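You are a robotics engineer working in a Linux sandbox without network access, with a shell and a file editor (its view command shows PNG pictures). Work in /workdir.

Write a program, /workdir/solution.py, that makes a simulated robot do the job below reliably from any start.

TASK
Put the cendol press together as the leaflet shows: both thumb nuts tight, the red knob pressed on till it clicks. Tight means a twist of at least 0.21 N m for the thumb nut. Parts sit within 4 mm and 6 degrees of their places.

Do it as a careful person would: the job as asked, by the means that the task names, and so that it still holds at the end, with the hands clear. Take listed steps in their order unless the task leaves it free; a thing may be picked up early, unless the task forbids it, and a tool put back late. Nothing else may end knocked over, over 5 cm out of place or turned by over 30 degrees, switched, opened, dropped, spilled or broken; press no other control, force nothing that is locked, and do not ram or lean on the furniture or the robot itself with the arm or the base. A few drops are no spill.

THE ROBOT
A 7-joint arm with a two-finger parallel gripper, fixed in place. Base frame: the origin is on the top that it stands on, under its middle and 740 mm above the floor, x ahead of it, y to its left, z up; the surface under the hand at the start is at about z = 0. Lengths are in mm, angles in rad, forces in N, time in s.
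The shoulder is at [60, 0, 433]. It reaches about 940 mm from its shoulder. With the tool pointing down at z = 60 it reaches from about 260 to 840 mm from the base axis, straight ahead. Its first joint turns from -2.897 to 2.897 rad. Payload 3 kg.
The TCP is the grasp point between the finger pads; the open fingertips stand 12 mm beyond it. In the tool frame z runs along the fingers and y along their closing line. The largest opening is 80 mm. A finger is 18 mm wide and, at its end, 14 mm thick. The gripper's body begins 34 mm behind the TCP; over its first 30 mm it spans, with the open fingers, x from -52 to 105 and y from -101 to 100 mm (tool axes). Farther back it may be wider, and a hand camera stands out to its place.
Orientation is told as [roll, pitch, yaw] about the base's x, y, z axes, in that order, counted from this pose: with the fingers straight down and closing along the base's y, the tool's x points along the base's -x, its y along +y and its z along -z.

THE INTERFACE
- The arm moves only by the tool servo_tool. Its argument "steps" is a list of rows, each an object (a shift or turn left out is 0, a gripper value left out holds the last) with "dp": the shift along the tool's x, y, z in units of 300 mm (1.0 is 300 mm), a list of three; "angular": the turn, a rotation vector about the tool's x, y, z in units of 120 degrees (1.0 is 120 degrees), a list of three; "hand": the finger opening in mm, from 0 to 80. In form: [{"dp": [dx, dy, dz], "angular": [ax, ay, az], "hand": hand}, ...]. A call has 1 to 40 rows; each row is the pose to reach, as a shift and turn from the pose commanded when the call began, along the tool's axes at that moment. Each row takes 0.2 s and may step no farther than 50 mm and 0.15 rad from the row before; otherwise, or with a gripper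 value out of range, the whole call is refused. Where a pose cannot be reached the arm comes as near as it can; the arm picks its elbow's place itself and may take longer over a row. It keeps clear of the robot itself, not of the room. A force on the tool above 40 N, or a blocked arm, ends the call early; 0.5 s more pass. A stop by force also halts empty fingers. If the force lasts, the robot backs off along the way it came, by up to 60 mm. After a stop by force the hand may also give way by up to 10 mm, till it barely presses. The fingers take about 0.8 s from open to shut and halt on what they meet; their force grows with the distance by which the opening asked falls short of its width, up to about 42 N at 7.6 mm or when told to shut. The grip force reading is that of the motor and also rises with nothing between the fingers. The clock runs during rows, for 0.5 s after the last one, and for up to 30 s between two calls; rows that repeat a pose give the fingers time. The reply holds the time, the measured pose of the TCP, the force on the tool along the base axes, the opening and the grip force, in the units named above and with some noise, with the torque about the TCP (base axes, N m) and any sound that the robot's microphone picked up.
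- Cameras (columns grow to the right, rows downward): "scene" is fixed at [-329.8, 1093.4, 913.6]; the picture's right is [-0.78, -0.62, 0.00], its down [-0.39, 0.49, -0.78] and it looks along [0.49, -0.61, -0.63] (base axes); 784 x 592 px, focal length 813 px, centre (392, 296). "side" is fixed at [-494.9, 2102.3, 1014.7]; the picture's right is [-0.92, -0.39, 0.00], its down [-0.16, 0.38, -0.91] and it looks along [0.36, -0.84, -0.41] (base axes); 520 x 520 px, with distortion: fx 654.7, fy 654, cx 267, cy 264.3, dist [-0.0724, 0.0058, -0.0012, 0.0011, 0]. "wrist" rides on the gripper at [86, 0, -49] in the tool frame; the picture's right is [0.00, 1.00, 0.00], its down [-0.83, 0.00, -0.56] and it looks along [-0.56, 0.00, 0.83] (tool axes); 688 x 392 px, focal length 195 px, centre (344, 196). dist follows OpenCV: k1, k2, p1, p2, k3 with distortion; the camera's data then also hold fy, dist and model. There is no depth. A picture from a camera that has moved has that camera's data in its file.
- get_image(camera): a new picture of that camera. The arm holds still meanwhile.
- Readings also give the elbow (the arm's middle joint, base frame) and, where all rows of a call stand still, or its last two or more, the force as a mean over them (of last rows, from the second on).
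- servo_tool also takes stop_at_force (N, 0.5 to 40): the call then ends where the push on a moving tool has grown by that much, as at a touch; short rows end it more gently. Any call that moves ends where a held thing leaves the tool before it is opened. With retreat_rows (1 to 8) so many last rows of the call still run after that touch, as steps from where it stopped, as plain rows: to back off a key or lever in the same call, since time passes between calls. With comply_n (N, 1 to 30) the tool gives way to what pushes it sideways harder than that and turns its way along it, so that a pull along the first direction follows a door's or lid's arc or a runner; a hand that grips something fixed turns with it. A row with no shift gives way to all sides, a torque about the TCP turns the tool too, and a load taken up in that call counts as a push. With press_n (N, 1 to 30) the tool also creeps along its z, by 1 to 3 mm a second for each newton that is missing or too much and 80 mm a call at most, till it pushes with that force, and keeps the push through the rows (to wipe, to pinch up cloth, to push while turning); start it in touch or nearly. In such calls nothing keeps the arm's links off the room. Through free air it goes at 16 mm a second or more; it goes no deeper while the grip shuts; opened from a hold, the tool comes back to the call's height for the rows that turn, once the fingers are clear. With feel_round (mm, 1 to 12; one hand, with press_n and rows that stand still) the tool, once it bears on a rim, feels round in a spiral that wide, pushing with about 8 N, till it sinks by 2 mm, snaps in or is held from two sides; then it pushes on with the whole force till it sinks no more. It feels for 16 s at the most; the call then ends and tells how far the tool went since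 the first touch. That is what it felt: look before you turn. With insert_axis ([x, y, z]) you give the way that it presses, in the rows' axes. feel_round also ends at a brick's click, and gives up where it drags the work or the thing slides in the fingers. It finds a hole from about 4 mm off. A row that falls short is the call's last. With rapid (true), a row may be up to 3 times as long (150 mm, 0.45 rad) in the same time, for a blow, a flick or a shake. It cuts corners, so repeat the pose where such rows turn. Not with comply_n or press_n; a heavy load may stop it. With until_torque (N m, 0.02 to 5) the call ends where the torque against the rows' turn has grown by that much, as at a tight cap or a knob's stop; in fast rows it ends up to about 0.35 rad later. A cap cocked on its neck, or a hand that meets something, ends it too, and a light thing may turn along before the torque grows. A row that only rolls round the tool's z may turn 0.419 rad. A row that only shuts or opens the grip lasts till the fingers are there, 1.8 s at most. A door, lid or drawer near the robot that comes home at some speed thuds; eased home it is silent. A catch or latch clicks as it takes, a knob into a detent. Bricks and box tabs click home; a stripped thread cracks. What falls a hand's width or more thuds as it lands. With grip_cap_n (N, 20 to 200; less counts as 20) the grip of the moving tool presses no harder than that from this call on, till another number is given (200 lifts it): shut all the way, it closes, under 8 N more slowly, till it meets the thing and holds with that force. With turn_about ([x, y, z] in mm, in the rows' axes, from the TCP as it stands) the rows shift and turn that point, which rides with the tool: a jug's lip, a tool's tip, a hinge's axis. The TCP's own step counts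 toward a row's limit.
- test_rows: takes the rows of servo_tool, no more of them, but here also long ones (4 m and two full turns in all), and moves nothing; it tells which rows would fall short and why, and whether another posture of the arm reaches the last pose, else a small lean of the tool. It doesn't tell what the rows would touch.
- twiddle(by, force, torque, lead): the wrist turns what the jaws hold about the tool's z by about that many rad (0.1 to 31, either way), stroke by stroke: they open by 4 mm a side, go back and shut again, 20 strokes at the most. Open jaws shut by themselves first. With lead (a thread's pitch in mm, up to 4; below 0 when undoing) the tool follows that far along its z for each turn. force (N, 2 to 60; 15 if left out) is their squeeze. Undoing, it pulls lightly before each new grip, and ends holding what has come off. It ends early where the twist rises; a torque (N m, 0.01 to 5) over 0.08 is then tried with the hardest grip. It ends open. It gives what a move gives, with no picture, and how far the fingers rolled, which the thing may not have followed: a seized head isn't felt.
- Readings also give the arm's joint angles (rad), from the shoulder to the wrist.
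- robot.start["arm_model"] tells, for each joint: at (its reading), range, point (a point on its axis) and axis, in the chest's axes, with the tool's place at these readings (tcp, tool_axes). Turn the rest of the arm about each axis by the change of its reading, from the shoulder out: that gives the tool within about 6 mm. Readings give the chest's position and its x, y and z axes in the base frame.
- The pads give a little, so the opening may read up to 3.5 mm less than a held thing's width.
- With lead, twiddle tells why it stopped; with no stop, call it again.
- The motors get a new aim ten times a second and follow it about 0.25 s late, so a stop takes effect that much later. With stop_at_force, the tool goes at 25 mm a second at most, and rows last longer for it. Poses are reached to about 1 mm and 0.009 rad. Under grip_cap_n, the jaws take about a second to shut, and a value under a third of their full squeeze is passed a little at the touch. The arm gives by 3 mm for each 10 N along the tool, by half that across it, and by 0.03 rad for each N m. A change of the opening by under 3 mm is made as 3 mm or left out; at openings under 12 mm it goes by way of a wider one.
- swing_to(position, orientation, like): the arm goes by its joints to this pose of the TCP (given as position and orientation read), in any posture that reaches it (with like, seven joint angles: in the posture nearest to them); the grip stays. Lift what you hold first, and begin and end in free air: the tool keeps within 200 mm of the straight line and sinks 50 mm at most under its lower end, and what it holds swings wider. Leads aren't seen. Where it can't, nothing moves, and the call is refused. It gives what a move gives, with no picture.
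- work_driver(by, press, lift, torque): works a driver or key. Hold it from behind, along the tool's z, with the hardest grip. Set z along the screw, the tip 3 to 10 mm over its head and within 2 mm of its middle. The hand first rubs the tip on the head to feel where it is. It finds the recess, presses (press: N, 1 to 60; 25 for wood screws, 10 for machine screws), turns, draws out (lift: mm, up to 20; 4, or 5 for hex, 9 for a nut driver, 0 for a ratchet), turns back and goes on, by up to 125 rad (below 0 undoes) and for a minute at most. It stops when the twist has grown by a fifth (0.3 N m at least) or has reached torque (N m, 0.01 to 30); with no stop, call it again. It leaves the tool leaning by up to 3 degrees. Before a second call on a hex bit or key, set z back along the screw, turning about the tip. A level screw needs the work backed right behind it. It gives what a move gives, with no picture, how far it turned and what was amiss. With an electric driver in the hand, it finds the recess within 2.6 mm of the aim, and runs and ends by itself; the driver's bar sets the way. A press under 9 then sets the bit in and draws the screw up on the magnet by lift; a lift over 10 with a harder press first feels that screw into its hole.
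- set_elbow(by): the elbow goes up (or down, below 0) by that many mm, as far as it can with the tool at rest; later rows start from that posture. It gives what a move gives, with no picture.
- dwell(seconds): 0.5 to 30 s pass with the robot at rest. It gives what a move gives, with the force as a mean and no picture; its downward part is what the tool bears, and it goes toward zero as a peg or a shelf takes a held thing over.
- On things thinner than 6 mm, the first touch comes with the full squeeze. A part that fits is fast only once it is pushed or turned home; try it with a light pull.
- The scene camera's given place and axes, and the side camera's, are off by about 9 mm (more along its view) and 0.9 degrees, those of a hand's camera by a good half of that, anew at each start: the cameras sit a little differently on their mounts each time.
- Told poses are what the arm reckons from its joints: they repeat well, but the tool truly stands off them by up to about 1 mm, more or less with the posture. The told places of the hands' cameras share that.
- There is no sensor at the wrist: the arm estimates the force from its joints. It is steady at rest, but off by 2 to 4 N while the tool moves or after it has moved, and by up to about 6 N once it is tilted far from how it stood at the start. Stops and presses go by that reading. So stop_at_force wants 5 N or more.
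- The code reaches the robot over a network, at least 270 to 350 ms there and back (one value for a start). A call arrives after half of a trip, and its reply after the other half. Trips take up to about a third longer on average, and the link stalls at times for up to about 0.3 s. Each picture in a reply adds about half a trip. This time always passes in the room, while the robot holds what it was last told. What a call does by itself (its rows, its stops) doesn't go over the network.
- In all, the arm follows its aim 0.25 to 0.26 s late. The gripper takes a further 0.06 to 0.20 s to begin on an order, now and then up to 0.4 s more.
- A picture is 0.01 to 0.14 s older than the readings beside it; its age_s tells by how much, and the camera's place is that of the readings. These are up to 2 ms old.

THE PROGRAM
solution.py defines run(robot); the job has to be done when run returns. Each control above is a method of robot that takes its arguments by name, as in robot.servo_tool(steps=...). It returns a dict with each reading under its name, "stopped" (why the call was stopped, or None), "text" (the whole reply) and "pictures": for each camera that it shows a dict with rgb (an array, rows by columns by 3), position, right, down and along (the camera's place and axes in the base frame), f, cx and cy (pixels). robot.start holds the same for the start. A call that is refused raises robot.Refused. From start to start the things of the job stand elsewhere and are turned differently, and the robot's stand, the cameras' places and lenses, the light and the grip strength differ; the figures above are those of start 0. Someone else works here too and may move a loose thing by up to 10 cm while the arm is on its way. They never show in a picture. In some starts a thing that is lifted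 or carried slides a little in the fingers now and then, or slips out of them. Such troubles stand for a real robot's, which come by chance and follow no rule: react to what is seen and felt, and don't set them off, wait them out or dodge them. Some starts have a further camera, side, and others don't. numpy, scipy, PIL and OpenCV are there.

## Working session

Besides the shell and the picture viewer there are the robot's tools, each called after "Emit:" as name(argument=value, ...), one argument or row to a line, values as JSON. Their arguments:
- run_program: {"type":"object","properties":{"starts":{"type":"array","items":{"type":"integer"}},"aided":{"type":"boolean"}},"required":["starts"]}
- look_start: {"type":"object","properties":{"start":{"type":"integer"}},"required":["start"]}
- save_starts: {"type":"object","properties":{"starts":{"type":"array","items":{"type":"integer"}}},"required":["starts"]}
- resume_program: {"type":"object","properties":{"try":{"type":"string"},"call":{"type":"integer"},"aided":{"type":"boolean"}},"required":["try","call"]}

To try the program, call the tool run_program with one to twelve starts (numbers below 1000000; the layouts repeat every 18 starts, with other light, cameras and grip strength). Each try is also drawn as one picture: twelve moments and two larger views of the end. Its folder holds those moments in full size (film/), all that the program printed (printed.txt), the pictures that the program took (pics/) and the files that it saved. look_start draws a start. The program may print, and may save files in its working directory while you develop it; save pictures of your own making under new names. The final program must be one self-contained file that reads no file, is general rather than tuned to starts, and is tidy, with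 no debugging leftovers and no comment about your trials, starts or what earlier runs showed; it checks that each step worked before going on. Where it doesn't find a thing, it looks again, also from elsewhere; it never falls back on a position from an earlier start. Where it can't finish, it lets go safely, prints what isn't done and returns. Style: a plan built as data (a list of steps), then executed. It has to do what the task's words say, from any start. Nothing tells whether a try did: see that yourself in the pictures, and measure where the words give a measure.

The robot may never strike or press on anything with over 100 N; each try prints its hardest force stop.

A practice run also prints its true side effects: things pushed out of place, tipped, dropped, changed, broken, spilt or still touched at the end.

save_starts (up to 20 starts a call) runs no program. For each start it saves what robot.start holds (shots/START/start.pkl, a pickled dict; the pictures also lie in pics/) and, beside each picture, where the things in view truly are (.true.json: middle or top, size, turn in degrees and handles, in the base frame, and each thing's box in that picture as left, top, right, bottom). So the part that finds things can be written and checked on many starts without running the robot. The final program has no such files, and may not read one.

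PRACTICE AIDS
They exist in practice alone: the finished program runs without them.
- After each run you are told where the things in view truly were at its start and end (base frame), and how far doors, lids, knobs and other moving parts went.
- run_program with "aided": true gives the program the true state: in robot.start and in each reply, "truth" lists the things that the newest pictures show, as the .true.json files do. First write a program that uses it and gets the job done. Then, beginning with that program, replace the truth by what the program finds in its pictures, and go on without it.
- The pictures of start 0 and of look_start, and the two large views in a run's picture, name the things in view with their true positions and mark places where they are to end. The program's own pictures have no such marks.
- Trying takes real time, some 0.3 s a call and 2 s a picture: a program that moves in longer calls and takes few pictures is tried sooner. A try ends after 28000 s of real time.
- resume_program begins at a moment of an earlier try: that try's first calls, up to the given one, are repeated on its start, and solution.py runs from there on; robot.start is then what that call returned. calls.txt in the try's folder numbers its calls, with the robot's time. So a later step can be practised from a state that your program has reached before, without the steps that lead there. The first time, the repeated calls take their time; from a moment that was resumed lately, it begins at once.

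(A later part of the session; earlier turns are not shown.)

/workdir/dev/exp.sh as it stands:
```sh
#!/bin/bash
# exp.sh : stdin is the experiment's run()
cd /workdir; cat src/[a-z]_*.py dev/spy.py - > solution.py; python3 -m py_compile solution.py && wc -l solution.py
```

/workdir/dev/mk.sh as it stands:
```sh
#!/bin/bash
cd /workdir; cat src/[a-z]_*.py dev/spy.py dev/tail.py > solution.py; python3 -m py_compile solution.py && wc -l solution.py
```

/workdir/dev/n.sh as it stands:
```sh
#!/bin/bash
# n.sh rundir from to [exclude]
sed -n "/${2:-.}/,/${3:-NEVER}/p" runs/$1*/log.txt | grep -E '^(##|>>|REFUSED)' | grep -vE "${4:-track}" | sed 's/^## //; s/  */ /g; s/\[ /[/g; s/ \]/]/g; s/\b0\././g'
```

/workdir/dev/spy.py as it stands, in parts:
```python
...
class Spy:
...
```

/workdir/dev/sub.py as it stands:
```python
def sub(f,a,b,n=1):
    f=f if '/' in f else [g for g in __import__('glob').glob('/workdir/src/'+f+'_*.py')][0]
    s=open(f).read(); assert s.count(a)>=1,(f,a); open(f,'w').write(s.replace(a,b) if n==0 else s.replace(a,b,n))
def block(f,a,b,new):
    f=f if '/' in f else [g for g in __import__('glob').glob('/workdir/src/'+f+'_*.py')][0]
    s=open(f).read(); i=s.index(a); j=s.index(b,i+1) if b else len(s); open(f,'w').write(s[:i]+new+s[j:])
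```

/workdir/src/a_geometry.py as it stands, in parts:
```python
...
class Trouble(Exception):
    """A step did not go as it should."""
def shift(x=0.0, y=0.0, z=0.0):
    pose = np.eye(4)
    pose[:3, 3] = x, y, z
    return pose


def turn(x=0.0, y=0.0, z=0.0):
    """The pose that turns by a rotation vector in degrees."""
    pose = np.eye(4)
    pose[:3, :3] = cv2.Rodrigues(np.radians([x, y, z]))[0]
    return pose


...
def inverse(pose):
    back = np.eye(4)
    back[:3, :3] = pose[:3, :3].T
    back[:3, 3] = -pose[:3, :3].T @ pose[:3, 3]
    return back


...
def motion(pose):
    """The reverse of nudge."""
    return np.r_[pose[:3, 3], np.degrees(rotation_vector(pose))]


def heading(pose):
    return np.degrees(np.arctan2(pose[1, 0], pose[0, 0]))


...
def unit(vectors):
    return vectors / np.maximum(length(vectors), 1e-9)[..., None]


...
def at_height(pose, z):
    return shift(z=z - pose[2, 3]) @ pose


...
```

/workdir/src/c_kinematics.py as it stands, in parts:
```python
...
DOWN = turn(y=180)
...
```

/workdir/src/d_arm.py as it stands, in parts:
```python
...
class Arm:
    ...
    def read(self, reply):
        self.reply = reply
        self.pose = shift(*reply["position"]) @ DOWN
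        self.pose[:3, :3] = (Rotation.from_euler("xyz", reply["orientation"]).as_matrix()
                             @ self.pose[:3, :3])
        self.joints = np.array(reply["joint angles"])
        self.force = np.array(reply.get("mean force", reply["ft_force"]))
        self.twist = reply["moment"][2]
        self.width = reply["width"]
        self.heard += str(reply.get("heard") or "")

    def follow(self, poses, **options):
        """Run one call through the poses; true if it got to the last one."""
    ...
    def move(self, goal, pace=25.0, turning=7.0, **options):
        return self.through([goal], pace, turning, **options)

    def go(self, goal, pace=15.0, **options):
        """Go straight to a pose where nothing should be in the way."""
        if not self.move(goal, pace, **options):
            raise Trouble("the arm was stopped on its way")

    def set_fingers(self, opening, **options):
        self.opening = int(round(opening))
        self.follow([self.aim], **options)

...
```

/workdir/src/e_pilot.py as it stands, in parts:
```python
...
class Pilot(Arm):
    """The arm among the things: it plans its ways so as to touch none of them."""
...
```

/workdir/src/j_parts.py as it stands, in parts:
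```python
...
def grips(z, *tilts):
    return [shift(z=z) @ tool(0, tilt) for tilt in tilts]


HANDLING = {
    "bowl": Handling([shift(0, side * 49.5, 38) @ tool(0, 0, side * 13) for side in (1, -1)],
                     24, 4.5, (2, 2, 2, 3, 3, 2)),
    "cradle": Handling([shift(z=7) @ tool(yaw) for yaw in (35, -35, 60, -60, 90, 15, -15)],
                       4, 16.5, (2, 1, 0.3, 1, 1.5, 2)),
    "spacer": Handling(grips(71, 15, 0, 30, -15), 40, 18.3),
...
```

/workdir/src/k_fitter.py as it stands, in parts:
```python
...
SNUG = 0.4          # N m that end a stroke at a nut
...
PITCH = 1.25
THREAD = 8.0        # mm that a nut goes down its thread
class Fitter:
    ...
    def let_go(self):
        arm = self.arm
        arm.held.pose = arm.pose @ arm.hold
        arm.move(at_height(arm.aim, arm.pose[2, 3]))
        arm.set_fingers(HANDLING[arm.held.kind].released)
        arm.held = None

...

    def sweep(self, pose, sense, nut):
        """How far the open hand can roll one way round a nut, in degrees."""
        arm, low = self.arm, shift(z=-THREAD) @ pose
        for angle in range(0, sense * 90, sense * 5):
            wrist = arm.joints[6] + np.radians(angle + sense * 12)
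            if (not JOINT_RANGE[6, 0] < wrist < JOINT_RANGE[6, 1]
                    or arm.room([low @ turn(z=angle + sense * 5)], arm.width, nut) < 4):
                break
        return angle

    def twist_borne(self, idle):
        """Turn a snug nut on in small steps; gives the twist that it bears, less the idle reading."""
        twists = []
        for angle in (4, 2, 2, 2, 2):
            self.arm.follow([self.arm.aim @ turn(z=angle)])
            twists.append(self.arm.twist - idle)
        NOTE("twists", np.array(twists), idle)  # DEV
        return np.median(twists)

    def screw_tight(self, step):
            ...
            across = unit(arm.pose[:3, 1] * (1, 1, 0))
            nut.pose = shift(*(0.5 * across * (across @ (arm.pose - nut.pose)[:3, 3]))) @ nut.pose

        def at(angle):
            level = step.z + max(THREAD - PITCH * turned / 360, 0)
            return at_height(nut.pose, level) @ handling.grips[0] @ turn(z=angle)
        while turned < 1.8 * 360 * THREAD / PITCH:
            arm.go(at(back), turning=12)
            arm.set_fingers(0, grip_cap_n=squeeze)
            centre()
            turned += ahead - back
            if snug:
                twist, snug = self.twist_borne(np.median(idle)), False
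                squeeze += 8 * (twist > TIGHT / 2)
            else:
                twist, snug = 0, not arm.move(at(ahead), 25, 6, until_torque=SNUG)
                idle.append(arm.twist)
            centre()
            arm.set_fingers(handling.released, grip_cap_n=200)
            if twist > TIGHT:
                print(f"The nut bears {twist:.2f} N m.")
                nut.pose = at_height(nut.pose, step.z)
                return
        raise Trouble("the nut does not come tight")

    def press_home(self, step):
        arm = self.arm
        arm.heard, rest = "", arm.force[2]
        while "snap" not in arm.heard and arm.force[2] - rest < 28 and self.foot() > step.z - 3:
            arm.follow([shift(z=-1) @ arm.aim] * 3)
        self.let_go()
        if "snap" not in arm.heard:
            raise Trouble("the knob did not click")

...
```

```bash
cd /workdir && grep -E "gate|twists|gauge" runs/034_start3/log.txt | cut -c1-150;  grep -v '##' runs/034_start3/log.txt | awk 'NR>=86 && NR<=130' | sed 's/ q\[[^]]*\]//; s/o\[[^,]*,[^,]*,/yaw[/; s/{.mean.*//; s/grip_cap_n/cap/;s/until_torque/ut/' | cut -c1-140
```

```text
## gauge nut 78 0.75 0.5 [-0.01  0.06 -0.19  0.12  1.33  0.  ] err [0.3 0.8 1.1]
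## gauge nut 39 0.74 0.5 [-0.01  0.04 -0.18  0.11  1.43  0.  ] err [0.4 0.8 0.4]
## gauge nut 38 0.7 0.5 [ 0.08 -0.02  0.23 -0.03 -1.2  -0.  ] err [-0.5 -0.5 -0.3]
## gate nut post (0, 0, 0) -6.3 [-1.2 -3.6  2.5]
## twists [ 0.07 -0.04 -0.28  0.2   0.33] 0.14
## twists [ 0.01  0.   -0.11 -0.28  0.01] 0.16
## twists [ 0.01 -0.22 -0.07  0.   -0.35] 0.18
## twists [-0.09 -0.05 -0.11 -0.21 -0.13] 0.16999999999999998
## twists [ 0.   -0.04  0.04 -0.02 -0.03] 0.16
85 t1098.7 servo1 {'cap': 25} p[280.6,98.8,179.7] yaw[-0.818] F[-0.8,-1.1,-2.6] M[0.04,-0.01,0.18] w29.7/25.0  
86 t1104.0 servo22 {'ut': 0.4} p[281.2,98.9,179.6] yaw[-2.972] F[-1.3,-2.1,-1.4] M[-0.01,0.06,0.34] w29.0/25.3 stopped in row 22: the torque
87 t1105.3 servo1 {'cap': 200} p[281.2,98.9,179.5] yaw[-2.969] F[-1.2,-1.8,-2.1] M[0.12,0.11,0.11] w40.9/0.1  
88 t1108.3 servo11  p[280.0,98.7,181.3] yaw[-0.806] F[0.5,0.3,0.3] M[-0.1,0.16,0.18] w40.9/0.0  
89 t1110.0 servo1 {'cap': 25} p[280.2,98.9,181.2] yaw[-0.819] F[1.1,-0.3,1.4] M[-0.05,0.21,-0.11] w29.0/24.7  
90 t1111.0 servo1  p[280.3,98.9,181.2] yaw[-0.886] F[-0.9,0.4,0.3] M[-0.19,0.17,0.21] w29.0/23.4  
91 t1112.0 servo1  p[280.3,98.9,181.2] yaw[-0.92] F[0.6,-0.4,0.7] M[-0.12,0.34,0.1] w28.7/22.0  
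92 t1113.7 servo1  p[280.4,98.8,181.2] yaw[-0.958] F[-1.4,-1.2,-0.4] M[-0.05,-0.01,-0.14] w28.4/24.7  
93 t1114.7 servo1  p[280.5,98.6,181.2] yaw[-0.983] F[-1.7,-0.6,-0.5] M[-0.25,-0.01,0.34] w28.4/24.8  
94 t1115.8 servo1  p[280.4,98.8,181.3] yaw[-1.012] F[-1.7,0.8,-0.6] M[-0.15,-0.08,0.47] w28.4/24.5  
95 t1117.0 servo1 {'cap': 200} p[280.4,98.8,181.2] yaw[-1.024] F[-2.3,-0.3,-0.8] M[-0.09,-0.17,0.04] w41.2/0.0  
96 t1118.1 servo1  p[280.4,98.6,181.3] yaw[-0.815] F[-2.2,0.5,0.4] M[-0.19,-0.03,0.24] w41.2/0.0  
97 t1119.8 servo1 {'cap': np.int64(25)} p[280.5,98.7,181.2] yaw[-0.819] F[-2.1,-0.9,3.0] M[-0.11,-0.08,0.12] w29.0/24.6  
98 t1126.2 servo22 {'ut': 0.4} p[280.6,98.6,181.3] yaw[-3.074] F[-2.2,0.0,-1.0] M[-0.2,0.0,0.42] w29.0/25.4  
99 t1127.5 servo1 {'cap': 200} p[280.6,98.7,181.3] yaw[-3.088] F[-2.3,-1.2,-1.0] M[0.05,0.0,0.18] w41.2/0.0  
100 t1130.6 servo11  p[280.3,98.2,181.1] yaw[-0.815] F[-0.4,0.3,0.1] M[-0.11,0.12,0.26] w41.2/0.1  
101 t1132.2 servo1 {'cap': np.int64(25)} p[280.6,98.5,181.0] yaw[-0.815] F[-1.8,-0.1,2.3] M[-0.16,-0.09,0.27] w29.4/24.5  
102 t1138.7 servo22 {'ut': 0.4} p[280.5,98.6,181.4] yaw[-3.077] F[-1.6,0.9,-0.4] M[-0.25,-0.04,0.45] w29.0/25.1  
103 t1139.9 servo1 {'cap': 200} p[280.4,98.6,181.3] yaw[-3.088] F[-2.0,-0.5,0.1] M[-0.02,-0.02,0.21] w41.2/0.1  
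104 t1142.9 servo11  p[280.0,98.9,181.0] yaw[-0.808] F[-1.6,-0.9,-0.4] M[0.18,-0.04,0.15] w41.2/0.0  
105 t1144.6 servo1 {'cap': np.int64(25)} p[280.3,99.1,181.0] yaw[-0.815] F[-1.5,-1.8,0.3] M[0.33,-0.06,-0.1] w29.4/24.2  
106 t1147.9 servo22 {'ut': 0.4} p[280.4,98.8,181.2] yaw[-1.708] F[-1.1,0.7,2.9] M[0.01,0.09,0.44] w28.4/22.2 stopped in row 11: the torque g
107 t1149.1 servo1 {'cap': 200} p[280.4,98.8,181.1] yaw[-1.705] F[-1.0,0.3,1.2] M[-0.03,0.1,0.24] w41.2/0.0  
108 t1150.9 servo5  p[280.1,98.8,181.5] yaw[-0.81] F[-0.5,-0.5,-1.5] M[0.02,0.01,0.11] w41.2/0.0  
109 t1152.8 servo1 {'cap': np.int64(25)} p[280.2,98.9,181.4] yaw[-0.815] F[-1.3,-1.2,1.0] M[0.02,-0.12,0.06] w29.4/25.2  
110 t1153.8 servo1  p[280.2,99.0,181.4] yaw[-0.88] F[-1.3,0.1,1.0] M[-0.15,-0.02,0.17] w29.0/24.0  
111 t1155.0 servo1  p[280.3,98.8,181.4] yaw[-0.92] F[-0.4,0.8,1.2] M[-0.2,0.16,0.16] w29.0/23.2  
112 t1156.0 servo1  p[280.3,98.9,181.4] yaw[-0.954] F[-0.3,0.1,1.3] M[-0.07,0.19,0.05] w28.7/22.4  
113 t1157.1 servo1  p[280.3,98.9,181.4] yaw[-0.99] F[-2.1,-0.1,2.5] M[-0.07,0.03,-0.12] w28.4/21.4  
114 t1158.2 servo1  p[280.3,98.9,181.4] yaw[-1.017] F[-1.4,-0.9,0.5] M[-0.02,0.07,0.17] w28.4/25.2  
115 t1159.4 servo1 {'cap': 200} p[280.3,98.9,181.4] yaw[-1.023] F[-1.9,-1.2,0.4] M[0.1,-0.02,-0.02] w41.2/0.1  
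116 t1160.7 servo2  p[280.9,98.4,181.4] yaw[-0.814] F[-1.3,-0.2,-2.4] M[-0.04,0.02,0.14] w41.2/0.0  
117 t1162.5 servo1 {'cap': np.int64(25)} p[280.8,98.3,181.3] yaw[-0.817] F[-1.1,0.0,-2.6] M[-0.01,0.01,0.16] w29.4/24.4  
118 t1169.8 servo22 {'ut': 0.4} p[280.8,98.9,181.6] yaw[-3.079] F[-1.5,-1.7,1.7] M[0.29,0.1,0.33] w29.0/24.4  
119 t1171.4 servo1 {'cap': 200} p[280.9,98.9,181.5] yaw[-3.081] F[-1.2,-1.3,1.5] M[0.13,0.06,0.18] w40.9/0.1  
120 t1174.5 servo11  p[280.5,98.6,180.9] yaw[-0.811] F[-1.4,0.7,-1.7] M[-0.1,-0.08,0.26] w40.9/0.1  
121 t1176.1 servo1 {'cap': np.int64(25)} p[280.5,98.7,180.8] yaw[-0.813] F[-1.2,0.9,-1.5] M[-0.13,-0.01,0.39] w29.4/24.3  
122 t1183.0 servo22 {'ut': 0.4} p[280.9,98.9,181.3] yaw[-3.075] F[-0.6,-0.1,-1.4] M[-0.08,0.13,0.34] w29.0/24.9  
123 t1184.2 servo1 {'cap': 200} p[281.0,98.8,181.0] yaw[-3.086] F[-0.6,-0.1,-2.7] M[-0.08,0.1,0.06] w40.9/0.1  
124 t1187.2 servo11  p[280.1,98.8,180.5] yaw[-0.812] F[-3.3,-0.7,-0.9] M[0.02,-0.15,0.09] w40.9/0.1  
125 t1188.9 servo1 {'cap': np.int64(25)} p[280.8,98.3,180.3] yaw[-0.815] F[-2.2,-1.4,-0.1] M[0.13,-0.05,-0.02] w29.4/25.5  
126 t1196.1 servo22 {'ut': 0.4} p[280.9,98.9,181.2] yaw[-3.073] F[0.5,-1.2,-0.1] M[-0.03,0.12,0.45] w29.0/23.7  
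127 t1197.3 servo1 {'cap': 200} p[280.9,98.9,181.2] yaw[-3.085] F[-0.8,-1.5,0.2] M[0.05,0.09,0.16] w40.9/0.1  
128 t1200.4 servo11  p[280.3,98.8,180.3] yaw[-0.81] F[-0.3,-0.3,-0.1] M[-0.12,0.25,0.04] w40.9/0.2  
129 t1202.0 servo1 {'cap': np.int64(25)} p[280.4,98.8,181.2] yaw[-0.815] F[-2.2,-0.4,1.4] M[-0.07,-0.04,-0.01] w29.4/23.7  
```

```bash
cd /workdir && grep -E '^(5[5-9]|6[0-2]) ' runs/034_start3/log.txt | cut -c1-150; sed -n '610,614p' runs/034_start3/calls.txt; head -2 runs/034_start3/calls.txt; dev/exp.sh <<'E'
def NOTE(*a): pass
def run(robot):
    robot=Spy(robot); a=Pilot(robot); g=a.aim
    def rd(n):
        o=[]
        for _ in range(n): a.read(robot.dwell(seconds=0.5)); o.append(a.twist)
        return np.array(o)
    print(rd(8),a.reply['text'][:400]); turned=0
    for ut in (.12,.16,.2,.25,.3,.2,.25,.3,.3,.3,.3,.3,.3,.3,.3,.35,.35,.35,.35,.6,.6):
        p=at_height(g,max(181,g[2,3]-turned/360*1.25))
        a.move(p,25,12); a.set_fingers(0,grip_cap_n=25); w=a.width; b=rd(2)
        ok=a.move(p@turn(z=125),25,6,until_torque=ut); t0=a.twist; L=rd(4); ang=motion(inverse(p)@a.pose)[5]; turned+=ang
        a.set_fingers(41,grip_cap_n=200); U=rd(3); back=motion(inverse(p)@a.pose)[5]-ang
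        robot.get_image(camera='wrist'); n=max((t for t in robot.truth if t['name']=='thumb nut'),key=lambda t:t['centre'][2])
        print(ut,'-' if ok else 'STOP',round(ang),w,'b%.2f'%b.mean(),t0,L,'u%.2f'%U.mean(),'lag%.2f'%back,n['yaw'],n['centre'][2])
E
```

```text
55 t1012.5 servo1 {'grip_cap_n': 200} p[280.7,98.8,183.6] o[0.0,0.0,-3.084] F[-0.7,0.7,1.6] M[-0.18,0.13,0.15] w41.2/0.1 q[1.49,0.37,-1.32,2.8,-2.16,-
56 t1015.6 servo11  p[280.5,99.2,184.0] o[0.003,-0.002,-0.81] F[-0.8,-0.1,-0.9] M[-0.05,-0.06,0.19] w41.2/0.1 q[1.07,0.2,-0.79,2.7,-2.68,-0.33,-2.48] 
57 t1017.3 servo1 {'grip_cap_n': 25} p[280.4,99.0,183.8] o[0.002,-0.001,-0.812] F[-1.4,0.4,-0.6] M[-0.17,-0.13,0.24] w29.4/25.0 q[1.07,0.21,-0.79,2.7,
58 t1022.6 servo22 {'until_torque': 0.4} p[281.0,98.9,183.4] o[0.003,-0.001,-3.084] F[-1.3,-1.4,0.4] M[0.06,0.12,0.2] w29.4/24.6 q[1.5,0.39,-1.33,2.8,
59 t1024.2 servo1 {'grip_cap_n': 200} p[281.0,98.9,183.4] o[0.002,-0.002,-3.086] F[-1.5,-0.7,0.6] M[0.05,0.08,0.18] w41.2/0.1 q[1.5,0.39,-1.33,2.8,-2.
60 t1027.3 servo11  p[280.3,98.8,183.5] o[-0.002,-0.002,-0.81] F[-3.0,-0.7,-1.6] M[-0.01,-0.08,0.06] w41.2/0.1 q[1.03,0.2,-0.74,2.69,-2.72,-0.33,-2.43
61 t1028.9 servo1 {'grip_cap_n': 25} p[280.3,99.1,183.5] o[-0.001,-0.002,-0.813] F[-3.0,-0.5,-1.0] M[0.02,-0.11,0.09] w28.4/25.4 q[1.03,0.2,-0.73,2.69
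62 t1034.5 servo22 {'until_torque': 0.4} p[280.8,99.0,183.1] o[0.002,-0.002,-3.086] F[-1.3,-0.4,0.5] M[-0.01,0.06,0.06] w28.4/25.5 q[1.49,0.38,-1.31,2
610 1022.6 s servo_tool
611 1024.2 s servo_tool
612 1027.3 s servo_tool
613 1028.9 s servo_tool
614 1034.5 s servo_tool
1 1.5 s servo_tool
2 3.5 s swing_to
1665 solution.py
```

Emit:
resume_program(
  try="034_start3",
  call=612,
  aided=true,
)

```text
start 3: the program ran to its end; ended at 1478 s after 302 calls; force stops 0; side effects: none; picture: runs/035_start3/film.png
truly, at the start (base frame, mm): press base middle [309.0, 169.0, 89.0], turned -112.0 degrees; enamel bowl middle [355.0, 382.0, 24.0], turned -91.0 degrees; spacer middle [321.0, -4.0, 41.0], turned 33.0 degrees; spacer middle [339.0, -178.0, 41.0], turned 45.0 degrees; cradle plate middle [263.0, -90.0, 23.0], turned -90.0 degrees; yoke bar middle [190.0, -90.0, 25.0], turned -90.0 degrees; sieve cup middle [223.0, 527.0, 15.0], turned -91.0 degrees; barrel middle [383.0, 524.0, 34.0], turned -91.0 degrees; plunger middle [315.0, 491.0, 78.0], turned -80.0 degrees; barrel lid middle [221.0, 445.0, 12.0], turned -91.0 degrees; thumb nut middle [360.0, -62.0, 12.0], turned -90.0 degrees; thumb nut middle [360.0, -118.0, 12.0], turned -90.0 degrees; palm knob middle [210.0, 363.0, 20.0], turned 92.0 degrees; draining tray middle [296.0, 444.0, 7.0], turned -91.0 degrees; green napkin middle [288.0, 690.0, 15.0], its own corners [[259.0, 669.0, 1.0], [233.0, 700.0, 30.0], [226.0, 751.0, 3.0], [384.0, 616.0, 1.0]], 29% lying open
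truly, at the end (base frame, mm): press base middle [309.0, 169.0, 89.0], turned -112.0 degrees; enamel bowl middle [310.0, 170.0, 38.0], turned 123.0 degrees; spacer middle [281.0, 98.0, 115.0], turned 60.0 degrees; spacer middle [337.0, 239.0, 115.0], turned 104.0 degrees; cradle plate middle [309.0, 169.0, 74.0], turned -112.0 degrees; yoke bar middle [309.0, 169.0, 158.0], turned 68.0 degrees; sieve cup middle [310.0, 169.0, 82.0], turned 92.0 degrees; barrel middle [310.0, 170.0, 112.0], turned -93.0 degrees; plunger middle [309.0, 170.0, 156.0], turned 111.0 degrees; barrel lid middle [310.0, 170.0, 144.0], turned -93.0 degrees; thumb nut middle [281.0, 99.0, 172.0], turned 49.0 degrees; thumb nut middle [364.0, -116.0, 12.0], turned -82.0 degrees; palm knob middle [210.0, 363.0, 20.0], turned 92.0 degrees; ribbed tray middle [285.0, -90.0, 10.0], turned -90.0 degrees; cendol press leaflet middle [553.0, 150.0, 133.0], turned -87.0 degrees; draining tray middle [296.0, 444.0, 7.0], turned -91.0 degrees
[0.08 0.09 0.09 0.08 0.08 0.07 0.07 0.08] t: 1038.5
position: [280.3, 99.6, 183.4]
orientation: [0.003, -0.005, -0.815]
ft_force: [-0.5, -0.6, 0.3]
mean force: [-0.5, -0.56, 0.25]
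moment: [0.0, 0.17, 0.08]
width: 41.2
grasp_force: 0.0
joint angles: [1.066, 0.202, -0.778, 2.7, -2.686, -0.321, -2.463]
elbow: [169.0, 78.1, 731.1]
chest position: [-0.2, 0.1, 433.0]
chest axes: [[1.0, 0.0, 0.0], [0.0, 1.0, 0.0], [0.0, 0.0, 1.0]]
0.12 STOP 20 28.7 b0.04 0.2 [0.21 0.2  0.21 0.2 ] u0.17 lag0.11 -172.0 175.0
0.16 - 125 29.4 b0.15 0.1 [0.06 0.07 0.07 0.05] u0.06 lag0.11 63.0 175.0
0.2 - 125 28.1 b0.29 0.05 [0.18 0.21 0.05 0.28] u0.13 lag0.11 -64.0 174.0
0.25 - 125 29.4 b0.11 0.17 [0.19 0.16 0.13 0.12] u0.26 lag-0.11 171.0 174.0
0.3 - 125 28.4 b0.17 0.15 [0.15 0.09 0.05 0.09] u0.11 lag-0.17 44.0 173.0
0.2 - 125 29.4 b0.16 0.04 [0.08 0.19 0.04 0.05] u-0.07 lag0.23 -81.0 173.0
0.25 - 125 28.4 b0.19 0.02 [-0.02  0.05  0.13  0.23] u0.01 lag0.00 152.0 173.0
0.3 STOP 112 29.4 b0.06 0.25 [-0.09  0.29 -0.03 -0.06] u0.16 lag0.00 58.0 172.0
0.3 STOP 5 28.4 b-0.01 -0.02 [ 0.04  0.02 -0.12  0.18] u0.04 lag0.00 56.0 172.0
0.3 STOP 6 28.7 b-0.13 0.0 [0.23 0.22 0.15 0.02] u0.08 lag0.00 55.0 172.0
0.3 STOP 8 29.0 b-0.18 -0.1 [ 0.21 -0.03 -0.01  0.04] u0.12 lag-0.00 53.0 172.0
0.3 STOP 9 29.0 b-0.07 0.16 [0.19 0.28 0.33 0.44] u0.15 lag0.00 53.0 172.0
0.3 STOP 12 29.0 b-0.02 0.12 [0.16 0.18 0.22 0.22] u0.09 lag0.00 53.0 172.0
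0.3 STOP 10 29.0 b-0.07 0.05 [0.23 0.31 0.21 0.29] u0.05 lag0.00 53.0 172.0
0.3 STOP 11 29.0 b0.16 0.24 [0.35 0.3  0.2  0.32] u0.17 lag0.46 52.0 172.0
0.35 STOP 11 29.0 b-0.12 0.23 [0.34 0.4  0.33 0.15] u0.13 lag0.00 52.0 172.0
0.35 STOP 11 29.0 b0.00 0.11 [0.13 0.24 0.01 0.19] u0.03 lag0.52 52.0 172.0
0.35 STOP 14 29.0 b0.12 0.26 [0.33 0.28 0.39 0.34] u0.11 lag0.52 52.0 172.0
0.35 STOP 12 29.0 b0.11 0.27 [0.22 0.29 0.25 0.26] u0.16 lag0.00 51.0 172.0
0.6 - 125 29.0 b0.12 0.49 [0.22 0.27 0.43 0.14] u0.18 lag0.52 50.0 172.0
0.6 - 125 29.0 b0.08 0.22 [0.53 0.2  0.53 0.2 ] u0.09 lag0.52 49.0 172.0
```

```bash
cd /workdir && cat > /tmp/e.py <<'E'
exec(open('/workdir/dev/sub.py').read())
block('k','    def twist_borne','    def press_home','''    def stroke(self, nut, span, torque, squeeze):
        """Grip the nut and turn it on; true if it withstood the torque."""
        arm, handling = self.arm, HANDLING["nut"]

        def centre():
            across = unit(arm.pose[:3, 1] * (1, 1, 0))
            nut.pose = shift(*(0.5 * across * (across @ (arm.pose - nut.pose)[:3, 3]))) @ nut.pose
        start, end = (handling.grips[0] @ turn(z=angle) for angle in span)
        arm.go(nut.pose @ start, turning=14)
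        arm.set_fingers(0, grip_cap_n=squeeze)
        if abs(arm.width - handling.width) > 3.5:
            raise Trouble("the fingers do not find the nut")
        centre()
        arm.move(nut.pose @ end, until_torque=torque)
        withstood = "torque" in (arm.reply["stopped"] or "")
        centre()
        arm.set_fingers(handling.released)
        return withstood

    def screw_tight(self, step):
        """Turn the nut down stroke by stroke. The pads slip before the thread takes harm."""
        arm, nut = self.arm, self.arm.held
        self.let_go()
        nut.pose = shift(*nut.pose[:2, 3], step.z) @ turn(z=heading(arm.aim @ DOWN))
        span = [self.sweep(nut, sense) for sense in (-1, 1)]
        left, stops = THREAD, 0
        while stops < 3:
            if left < -THREAD:
                raise Trouble("the nut does not come tight")
            nut.pose = at_height(nut.pose, step.z + max(left, 0))
            stops = stops + 1 if self.stroke(nut, span, SNUG, 25 + 4 * max(-left - 1, 0)) else 0
            left -= PITCH * (span[1] - span[0]) / 360
        nut.pose = at_height(nut.pose, step.z)
        for _ in range(2):
            self.stroke(nut, span, FIRM, 28)

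''')
sub('k','''    def sweep(self, pose, sense, nut):
        """How far the open hand can roll one way round a nut, in degrees."""
        arm, low = self.arm, shift(z=-THREAD) @ pose
''','''    def sweep(self, nut, sense):
        """How far the open hand can roll one way round a nut, in degrees."""
        arm, low = self.arm, nut.pose @ HANDLING["nut"].grips[0]
''')
block('k','SNUG = ','PITCH','''SNUG = 0.3          # N m that a nut has to withstand, with a margin over the 0.21 asked for
FIRM = 0.5          # N m with which it is then pulled up
''')
sub('d','''    def set_fingers(self, opening, **options):
        self.opening = int(round(opening))
        self.follow([self.aim], **options)''','''    def set_fingers(self, opening, grip_cap_n=200):
        self.opening = int(round(opening))
        self.follow([self.aim], grip_cap_n=grip_cap_n)''')
sub('d','''        self.twist = reply["moment"][2]
''','')
E
python3 /tmp/e.py; python3 dev/res.py 026_start3 552 9; grep -h "torque" runs/035_start3/log.txt | grep stopped | head -1 | cut -c150-
```

```text
,2.71,-2.62,-0.33,-2.21] stopped in row 4: the torque grew by the amount asked; the c 
```

Emit:
resume_program(
  try="026_start3",
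  call=552,
  aided=true,
)

```text
start 3: the program ran to its end; ended at 1498 s after 269 calls; force stops 0; side effects: none; picture: runs/036_start3/film.png
truly, at the start (base frame, mm): press base middle [309.0, 169.0, 89.0], turned -112.0 degrees; enamel bowl middle [355.0, 382.0, 24.0], turned -91.0 degrees; spacer middle [321.0, -4.0, 41.0], turned 33.0 degrees; spacer middle [339.0, -178.0, 41.0], turned 45.0 degrees; cradle plate middle [263.0, -90.0, 23.0], turned -90.0 degrees; yoke bar middle [190.0, -90.0, 25.0], turned -90.0 degrees; sieve cup middle [223.0, 527.0, 15.0], turned -91.0 degrees; barrel middle [383.0, 524.0, 34.0], turned -91.0 degrees; plunger middle [315.0, 491.0, 78.0], turned -80.0 degrees; barrel lid middle [221.0, 445.0, 12.0], turned -91.0 degrees; thumb nut middle [360.0, -62.0, 12.0], turned -90.0 degrees; thumb nut middle [360.0, -118.0, 12.0], turned -90.0 degrees; palm knob middle [210.0, 363.0, 20.0], turned 92.0 degrees; draining tray middle [296.0, 444.0, 7.0], turned -91.0 degrees; green napkin middle [288.0, 690.0, 15.0], its own corners [[259.0, 669.0, 1.0], [233.0, 700.0, 30.0], [226.0, 751.0, 3.0], [384.0, 616.0, 1.0]], 29% lying open
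truly, at the end (base frame, mm): press base middle [309.0, 169.0, 89.0], turned -112.0 degrees; enamel bowl middle [310.0, 170.0, 38.0], turned 123.0 degrees; spacer middle [281.0, 98.0, 115.0], turned 60.0 degrees; spacer middle [337.0, 239.0, 115.0], turned 104.0 degrees; cradle plate middle [310.0, 169.0, 74.0], turned -112.0 degrees; yoke bar middle [309.0, 169.0, 158.0], turned 68.0 degrees; sieve cup middle [310.0, 169.0, 82.0], turned 92.0 degrees; barrel middle [310.0, 170.0, 112.0], turned -93.0 degrees; plunger middle [310.0, 170.0, 156.0], turned 111.0 degrees; barrel lid middle [310.0, 170.0, 144.0], turned -93.0 degrees; thumb nut middle [281.0, 99.0, 172.0], turned 51.0 degrees; thumb nut middle [337.0, 240.0, 172.0], turned -156.0 degrees; palm knob middle [310.0, 170.0, 238.0], turned 80.0 degrees; cendol press leaflet middle [553.0, 150.0, 133.0], turned -87.0 degrees; ribbed tray middle [285.0, -90.0, 10.0], turned -90.0 degrees; draining tray middle [296.0, 444.0, 7.0], turned -91.0 degrees
The press is assembled.
```

```bash
cd /workdir && dev/n.sh 036 . NEVER 'track|pinpoint' | cut -c1-140; sed -n '/gate knob/,$p' runs/036_start3/log.txt | grep -v '##' | sed 's/ q\[[^]]*\]//' | cut -c1-190 | head -8; dev/mk.sh
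```

```text
STEP nut -76.0 cpu 0
REFUSED swing_to it found no way there; nothing moved [1.95 .26 -1.72 2.72 -2.59 -.53 -1.44] [281. 99. 239.]
gauge nut 78 .78 4.8 [.23 -.03 3.13 .01 -1.48 -.] err [-.4 -.5 .5]
gauge nut 39 .77 .1 [.09 -.01 -.12 -.02 -.05 -.] err [.3 .5 .2]
gauge nut 39 .73 .4 [.09 .04 .2 -.05 -.94 -.] err [-.5 -.4 -.]
gate nut post (0, 0, 0) -5.8 [-1.3 -.9 2.8]
MOVED nut [281. 99. 180.] [281. 99. 172.] tilt 0
inspect nut 123 .76 [-.16 .07 .08] .7 err [-.6 -.2 .1]
>> The nut is in place.
STEP nut 76.0 cpu 2
gauge nut 38 .72 .3 [-.04 -.34 -.01 .04 -.05 -.] err [.1 -.1 .2]
gauge nut 39 .76 .3 [.01 -.07 -.15 -.03 .49 .] err [-.1 -.5 .1]
gauge nut 78 .74 .4 [.04 .05 -.19 .06 1.16 -.] err [-.4 .6 -.4]
gauge nut 39 .72 .4 [.02 .03 -.19 .02 1.16 -.] err [-.6 -.3 .1]
gauge nut 39 .72 .4 [. .03 .21 .05 .47 .] err [.5 .1 -.2]
gate nut post (0, 0, 0) -6.0 [-2.6 .1 -.9]
MOVED nut [337. 240. 180.] [337. 240. 172.] tilt 0
inspect nut 123 .81 [-.05 -.06 .01] .7 err [.5 .3 .]
>> The nut is in place.
STEP knob 0 cpu 4
gauge knob 35 .93 .7 [.62 .64 -.27 -.12 .7 -.03] err [-.5 .1 .9]
gauge knob 36 .92 .3 [.02 -.02 -.18 -.02 -.14 -.02] err [-.7 -.2 .8]
gauge knob 72 .93 .4 [.04 -.05 -.25 -.04 -.26 -.05] err [-.5 .5 1.4]
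gauge knob 36 .92 .3 [.03 -.03 -.21 -.01 -.09 -.02] err [-.1 .4 .8]
gauge knob 36 .92 .3 [.06 .01 -.22 -.03 -.08 -.04] err [-.6 .2 .7]
gate knob plunger (0, 0, 0) -5.5 [-1.4 -.3 .3]
inspect knob 118 .87 [.53 -.43 .04] .4 err [-.5 .1 1.]
>> The knob is in place.
>> The press is assembled.
257 t1484.2 servo3  p[310.1,170.3,247.6] o[-0.002,0.253,0.49] F[-1.5,-0.4,2.1] M[0.02,0.08,0.16] w38.6/42.8  {'mean force': [-1.72,-0.57,2.08]}
258 t1485.6 servo3  p[310.2,170.3,247.5] o[-0.002,0.255,0.49] F[-2.2,-1.3,5.7] M[0.0,0.12,0.17] w38.6/43.2  {'mean force': [-2.37,-1.1,5.84]}
259 t1487.0 servo3  p[310.4,170.3,247.4] o[-0.002,0.255,0.49] F[-3.2,-1.6,9.1] M[-0.04,0.14,0.18] w38.6/43.0  {'mean force': [-3.2,-1.78,9.16]}
260 t1488.5 servo3  p[311.0,170.3,247.4] o[-0.002,0.255,0.49] F[-3.8,-2.6,12.2] M[-0.04,0.14,0.18] w38.6/42.9  {'mean force': [-3.95,-2.52,12.1]}
261 t1489.9 servo3  p[311.0,170.3,247.4] o[-0.002,0.255,0.49] F[-3.6,-2.7,12.1] M[-0.03,0.13,0.17] w38.6/43.2  {'mean force': [-3.66,-2.61,12.08]}
262 t1491.4 servo3  p[310.9,170.5,247.2] o[-0.004,0.253,0.49] F[-3.5,-4.5,15.0] M[-0.08,0.12,0.18] w38.6/43.2  {'mean force': [-3.39,-4.67,14.93]}
263 t1492.8 servo3  p[310.8,170.6,246.1] o[-0.004,0.255,0.49] F[-4.6,-4.9,18.9] M[-0.24,0.13,0.17] w38.6/42.6  {'mean force': [-4.83,-4.88,18.73],'heard': 'snap'}
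264 t1493.9 servo1  p[310.1,170.5,246.6] o[-0.005,0.252,0.489] F[-1.3,-2.6,4.6] M[-0.01,0.11,0.06] w38.6/43.4  
1677 solution.py
```

Emit:
run_program(
  starts=[0,1,2,4,5,6],
  aided=true,
)

```text
start 0: the program ran to its end; ended at 140 s after 81 calls; force stops 0; side effects: none; picture: runs/037_start0/film.png
truly, at the start (base frame, mm): press base middle [264.0, 263.0, 89.0], turned -74.0 degrees; enamel bowl middle [345.0, 516.0, 24.0], turned 147.0 degrees; spacer middle [321.0, 117.0, 41.0], turned 26.0 degrees; spacer middle [319.0, -43.0, 41.0], turned -59.0 degrees; cradle plate middle [263.0, 10.0, 23.0], turned -90.0 degrees; yoke bar middle [190.0, 10.0, 25.0], turned -90.0 degrees; sieve cup middle [225.0, 623.0, 15.0], turned -86.0 degrees; barrel middle [384.0, 633.0, 34.0], turned -86.0 degrees; plunger middle [304.0, 628.0, 78.0], turned -86.0 degrees; barrel lid middle [228.0, 516.0, 12.0], turned -73.0 degrees; thumb nut middle [341.0, 39.0, 12.0], turned 89.0 degrees; thumb nut middle [360.0, -18.0, 12.0], turned -90.0 degrees; palm knob middle [212.0, 440.0, 20.0], turned 16.0 degrees; cendol press leaflet middle [563.0, 278.0, 133.0], turned -91.0 degrees; ribbed tray middle [285.0, 10.0, 10.0], turned -90.0 degrees
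truly, at the end (base frame, mm): press base middle [264.0, 263.0, 89.0], turned -74.0 degrees; enamel bowl middle [263.0, 263.0, 38.0], turned -26.0 degrees; spacer middle [321.0, 117.0, 41.0], turned 26.0 degrees; spacer middle [319.0, -43.0, 41.0], turned -59.0 degrees; cradle plate middle [263.0, 10.0, 23.0], turned -90.0 degrees; yoke bar middle [190.0, 10.0, 25.0], turned -90.0 degrees; sieve cup middle [225.0, 623.0, 15.0], turned -86.0 degrees; barrel middle [384.0, 633.0, 34.0], turned -86.0 degrees; plunger middle [304.0, 628.0, 78.0], turned -86.0 degrees; barrel lid middle [228.0, 516.0, 12.0], turned -73.0 degrees; thumb nut middle [341.0, 39.0, 12.0], turned 89.0 degrees; thumb nut middle [360.0, -18.0, 12.0], turned -90.0 degrees; palm knob middle [212.0, 440.0, 20.0], turned 16.0 degrees; ribbed tray middle [285.0, 10.0, 10.0], turned -90.0 degrees; cendol press leaflet middle [563.0, 278.0, 133.0], turned -91.0 degrees
Trying again: the arm was stopped on its way.
Stopping: the arm was stopped on its way. Not fitted: cradle, spacer, spacer, sieve, barrel, plunger, lid, yoke, nut, nut, knob.

start 1: the program ran to its end; ended at 1427 s after 840 calls; force stops 0; side effects: none; picture: runs/037_start1/film.png
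truly, at the start (base frame, mm): press base middle [319.0, 336.0, 89.0], turned -168.0 degrees; enamel bowl middle [360.0, 526.0, 24.0], turned -88.0 degrees; spacer middle [230.0, 199.0, 37.0], turned -31.0 degrees; spacer middle [368.0, -19.0, 41.0], turned -91.0 degrees; cradle plate middle [272.0, 58.0, 23.0], turned -91.0 degrees; yoke bar middle [199.0, 59.0, 25.0], turned -91.0 degrees; sieve cup middle [220.0, 662.0, 15.0], turned -88.0 degrees; barrel middle [380.0, 669.0, 34.0], turned -88.0 degrees; plunger middle [300.0, 666.0, 78.0], turned -88.0 degrees; barrel lid middle [223.0, 580.0, 12.0], turned -88.0 degrees; thumb nut middle [349.0, 156.0, 12.0], turned -20.0 degrees; thumb nut middle [369.0, 28.0, 12.0], turned -91.0 degrees; palm knob middle [267.0, 489.0, 20.0], turned -112.0 degrees
truly, at the end (base frame, mm): press base middle [319.0, 336.0, 89.0], turned -168.0 degrees; enamel bowl middle [318.0, 336.0, 38.0], turned 172.0 degrees; spacer middle [244.0, 320.0, 115.0], turned 22.0 degrees; spacer middle [393.0, 352.0, 115.0], turned -20.0 degrees; cradle plate middle [319.0, 336.0, 74.0], turned -168.0 degrees; yoke bar middle [319.0, 336.0, 158.0], turned -167.0 degrees; sieve cup middle [319.0, 336.0, 82.0], turned 23.0 degrees; barrel middle [320.0, 336.0, 112.0], turned -137.0 degrees; plunger middle [320.0, 336.0, 156.0], turned -83.0 degrees; barrel lid middle [320.0, 336.0, 144.0], turned -174.0 degrees; thumb nut middle [245.0, 319.0, 172.0], turned 63.0 degrees; thumb nut middle [393.0, 352.0, 172.0], turned 172.0 degrees; palm knob middle [320.0, 336.0, 238.0], turned -150.0 degrees; cendol press leaflet middle [563.0, 406.0, 133.0], turned -92.0 degrees; draining tray middle [298.0, 583.0, 7.0], turned -88.0 degrees; ribbed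 tray middle [294.0, 58.0, 10.0], turned -91.0 degrees
Trying again: the yoke does not pass the post.
The press is assembled.

start 2: the program ran to its end; ended at 1479 s after 787 calls; force stops 0; side effects: none; picture: runs/037_start2/film.png
truly, at the start (base frame, mm): press base middle [329.0, -115.0, 89.0], turned -76.0 degrees; enamel bowl middle [528.0, 10.0, 24.0], turned -39.0 degrees; spacer middle [246.0, -271.0, 41.0], turned -137.0 degrees; spacer middle [137.0, -374.0, 41.0], turned -137.0 degrees; cradle plate middle [125.0, -252.0, 23.0], turned -137.0 degrees; yoke bar middle [75.0, -199.0, 25.0], turned -137.0 degrees; sieve cup middle [523.0, 215.0, 15.0], turned -138.0 degrees; barrel middle [631.0, 97.0, 34.0], turned -138.0 degrees; plunger middle [577.0, 156.0, 78.0], turned -138.0 degrees; barrel lid middle [463.0, 160.0, 12.0], turned -138.0 degrees; thumb nut middle [212.0, -303.0, 12.0], turned -137.0 degrees; thumb nut middle [172.0, -342.0, 12.0], turned -137.0 degrees; palm knob middle [402.0, 105.0, 20.0], turned -138.0 degrees; draining tray middle [513.0, 104.0, 7.0], turned -138.0 degrees; cendol press leaflet middle [462.0, -313.0, 133.0], turned -133.0 degrees
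truly, at the end (base frame, mm): press base middle [329.0, -115.0, 89.0], turned -76.0 degrees; enamel bowl middle [330.0, -114.0, 38.0], turned -146.0 degrees; spacer middle [348.0, -189.0, 115.0], turned -133.0 degrees; spacer middle [311.0, -42.0, 115.0], turned -63.0 degrees; cradle plate middle [330.0, -115.0, 74.0], turned -76.0 degrees; yoke bar middle [329.0, -115.0, 158.0], turned -76.0 degrees; sieve cup middle [330.0, -115.0, 82.0], turned -25.0 degrees; barrel middle [330.0, -115.0, 112.0], turned 167.0 degrees; plunger middle [329.0, -114.0, 156.0], turned 28.0 degrees; barrel lid middle [330.0, -115.0, 144.0], turned -140.0 degrees; thumb nut middle [347.0, -188.0, 172.0], turned -129.0 degrees; thumb nut middle [310.0, -41.0, 172.0], turned -138.0 degrees; palm knob middle [329.0, -114.0, 238.0], turned -174.0 degrees; cendol press leaflet middle [462.0, -313.0, 133.0], turned -133.0 degrees; ribbed tray middle [141.0, -268.0, 10.0], turned -137.0 degrees; draining tray middle [513.0, 104.0, 7.0], turned -138.0 degrees
Trying again: the fingers do not hold the lid.
The press is assembled.

start 4: the program ran to its end; ended at 667 s after 410 calls; force stops 0; side effects: none; picture: runs/037_start4/film.png
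truly, at the start (base frame, mm): press base middle [263.0, 277.0, 89.0], turned -95.0 degrees; enamel bowl middle [345.0, 475.0, 24.0], turned -90.0 degrees; spacer middle [332.0, 95.0, 41.0], turned -13.0 degrees; spacer middle [337.0, -73.0, 41.0], turned -71.0 degrees; cradle plate middle [258.0, 20.0, 23.0], turned -93.0 degrees; yoke bar middle [185.0, 24.0, 25.0], turned -93.0 degrees; sieve cup middle [210.0, 617.0, 15.0], turned -90.0 degrees; barrel middle [370.0, 617.0, 34.0], turned -90.0 degrees; plunger middle [290.0, 617.0, 78.0], turned -90.0 degrees; barrel lid middle [210.0, 535.0, 12.0], turned -90.0 degrees; thumb nut middle [356.0, 43.0, 12.0], turned -93.0 degrees; thumb nut middle [331.0, -11.0, 12.0], turned 137.0 degrees; palm knob middle [231.0, 466.0, 20.0], turned 115.0 degrees; cendol press leaflet middle [546.0, 273.0, 133.0], turned -88.0 degrees
truly, at the end (base frame, mm): press base middle [263.0, 277.0, 89.0], turned -95.0 degrees; enamel bowl middle [263.0, 278.0, 38.0], turned 138.0 degrees; spacer middle [255.0, 202.0, 115.0], turned 2.0 degrees; spacer middle [270.0, 353.0, 115.0], turned 9.0 degrees; cradle plate middle [263.0, 277.0, 74.0], turned -95.0 degrees; yoke bar middle [185.0, 24.0, 25.0], turned -93.0 degrees; sieve cup middle [262.0, 277.0, 82.0], turned 105.0 degrees; barrel middle [262.0, 278.0, 112.0], turned -55.0 degrees; plunger middle [262.0, 278.0, 156.0], turned 96.0 degrees; barrel lid middle [262.0, 279.0, 144.0], turned -162.0 degrees; thumb nut middle [356.0, 43.0, 12.0], turned -93.0 degrees; thumb nut middle [331.0, -11.0, 12.0], turned 137.0 degrees; palm knob middle [231.0, 466.0, 20.0], turned 115.0 degrees; ribbed tray middle [280.0, 19.0, 10.0], turned -93.0 degrees; cendol press leaflet middle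 [546.0, 273.0, 133.0], turned -88.0 degrees
Trying again: the arm was stopped on its way.
Trying again: the arm was stopped on its way.
Stopping: the arm was stopped on its way. Not fitted: yoke, nut, nut, knob.

start 5: the program ran to its end; ended at 603 s after 354 calls; force stops 0; side effects: press lid is still touched; picture: runs/037_start5/film.png
truly, at the start (base frame, mm): press base middle [260.0, 256.0, 89.0], turned -87.0 degrees; enamel bowl middle [344.0, 497.0, 24.0], turned -115.0 degrees; spacer middle [360.0, 107.0, 41.0], turned -67.0 degrees; spacer middle [360.0, -65.0, 41.0], turned -90.0 degrees; cradle plate middle [263.0, 10.0, 23.0], turned -90.0 degrees; yoke bar middle [190.0, 10.0, 25.0], turned -90.0 degrees; sieve cup middle [239.0, 620.0, 15.0], turned -95.0 degrees; barrel middle [399.0, 606.0, 34.0], turned -95.0 degrees; plunger middle [319.0, 613.0, 78.0], turned -95.0 degrees; barrel lid middle [225.0, 525.0, 12.0], turned 26.0 degrees; thumb nut middle [360.0, 38.0, 12.0], turned -90.0 degrees; thumb nut middle [341.0, -15.0, 12.0], turned 36.0 degrees; palm knob middle [221.0, 429.0, 20.0], turned -137.0 degrees; cendol press leaflet middle [567.0, 321.0, 133.0], turned -90.0 degrees; ribbed tray middle [285.0, 10.0, 10.0], turned -90.0 degrees
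truly, at the end (base frame, mm): press base middle [260.0, 256.0, 89.0], turned -87.0 degrees; enamel bowl middle [260.0, 257.0, 38.0], turned 126.0 degrees; spacer middle [264.0, 181.0, 115.0], turned -44.0 degrees; spacer middle [255.0, 332.0, 115.0], turned -37.0 degrees; cradle plate middle [260.0, 257.0, 74.0], turned 93.0 degrees; yoke bar middle [190.0, 10.0, 25.0], turned -90.0 degrees; sieve cup middle [261.0, 257.0, 82.0], turned 108.0 degrees; barrel middle [261.0, 257.0, 112.0], turned -62.0 degrees; plunger middle [261.0, 257.0, 156.0], turned 130.0 degrees; barrel lid middle [224.0, 524.0, 77.0], turned 30.0 degrees; thumb nut middle [360.0, 38.0, 12.0], turned -90.0 degrees; thumb nut middle [341.0, -15.0, 12.0], turned 36.0 degrees; palm knob middle [221.0, 429.0, 20.0], turned -137.0 degrees; draining tray middle [307.0, 532.0, 7.0], turned -95.0 degrees; green napkin middle [287.0, 790.0, 15.0], its own corners [[259.0, 769.0, 1.0], [233.0, 800.0, 30.0], [226.0, 851.0, 3.0], [384.0, 716.0, 1.0]], 29% lying open; cendol press leaflet middle [567.0, 321.0, 133.0], turned -90.0 degrees
Trying again: the lid could not be brought over its place.
Trying again: the lid could not be brought over its place.
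Stopping: the lid could not be brought over its place. Not fitted: lid, yoke, nut, nut, knob.

start 6: the program ran to its end; ended at 1527 s after 803 calls; force stops 0; side effects: none; picture: runs/037_start6/film.png
truly, at the start (base frame, mm): press base middle [337.0, -97.0, 89.0], turned -7.0 degrees; enamel bowl middle [554.0, 32.0, 24.0], turned 55.0 degrees; spacer middle [226.0, -239.0, 41.0], turned 147.0 degrees; spacer middle [114.0, -369.0, 41.0], turned 103.0 degrees; cradle plate middle [122.0, -250.0, 23.0], turned -135.0 degrees; yoke bar middle [71.0, -198.0, 25.0], turned -135.0 degrees; sieve cup middle [514.0, 217.0, 15.0], turned -135.0 degrees; barrel middle [627.0, 104.0, 34.0], turned -135.0 degrees; plunger middle [571.0, 160.0, 78.0], turned -135.0 degrees; barrel lid middle [456.0, 159.0, 12.0], turned -135.0 degrees; thumb nut middle [211.0, -298.0, 12.0], turned -135.0 degrees; thumb nut middle [148.0, -332.0, 12.0], turned -141.0 degrees; palm knob middle [398.0, 101.0, 20.0], turned -135.0 degrees; draining tray middle [509.0, 106.0, 7.0], turned -135.0 degrees; green napkin middle [692.0, 285.0, 15.0], its own corners [[657.0, 290.0, 1.0], [660.0, 330.0, 30.0], [691.0, 371.0, 3.0], [707.0, 164.0, 1.0]], 29% lying open
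truly, at the end (base frame, mm): press base middle [337.0, -97.0, 89.0], turned -7.0 degrees; enamel bowl middle [337.0, -97.0, 38.0], turned 168.0 degrees; spacer middle [412.0, -106.0, 115.0], turned -176.0 degrees; spacer middle [261.0, -88.0, 115.0], turned 174.0 degrees; cradle plate middle [338.0, -97.0, 74.0], turned 173.0 degrees; yoke bar middle [337.0, -97.0, 158.0], turned -7.0 degrees; sieve cup middle [338.0, -97.0, 82.0], turned 8.0 degrees; barrel middle [337.0, -97.0, 112.0], turned -172.0 degrees; plunger middle [338.0, -97.0, 156.0], turned 51.0 degrees; barrel lid middle [337.0, -98.0, 144.0], turned 178.0 degrees; thumb nut middle [412.0, -106.0, 172.0], turned -82.0 degrees; thumb nut middle [261.0, -88.0, 172.0], turned -88.0 degrees; palm knob middle [338.0, -97.0, 238.0], turned -162.0 degrees; cendol press leaflet middle [513.0, -263.0, 133.0], turned -136.0 degrees; ribbed tray middle [138.0, -265.0, 10.0], turned -135.0 degrees; draining tray middle [509.0, 106.0, 7.0], turned -135.0 degrees
Trying again: the spacer sticks above its seat.
Trying again: the spacer sticks above its seat.
The press is assembled.
```

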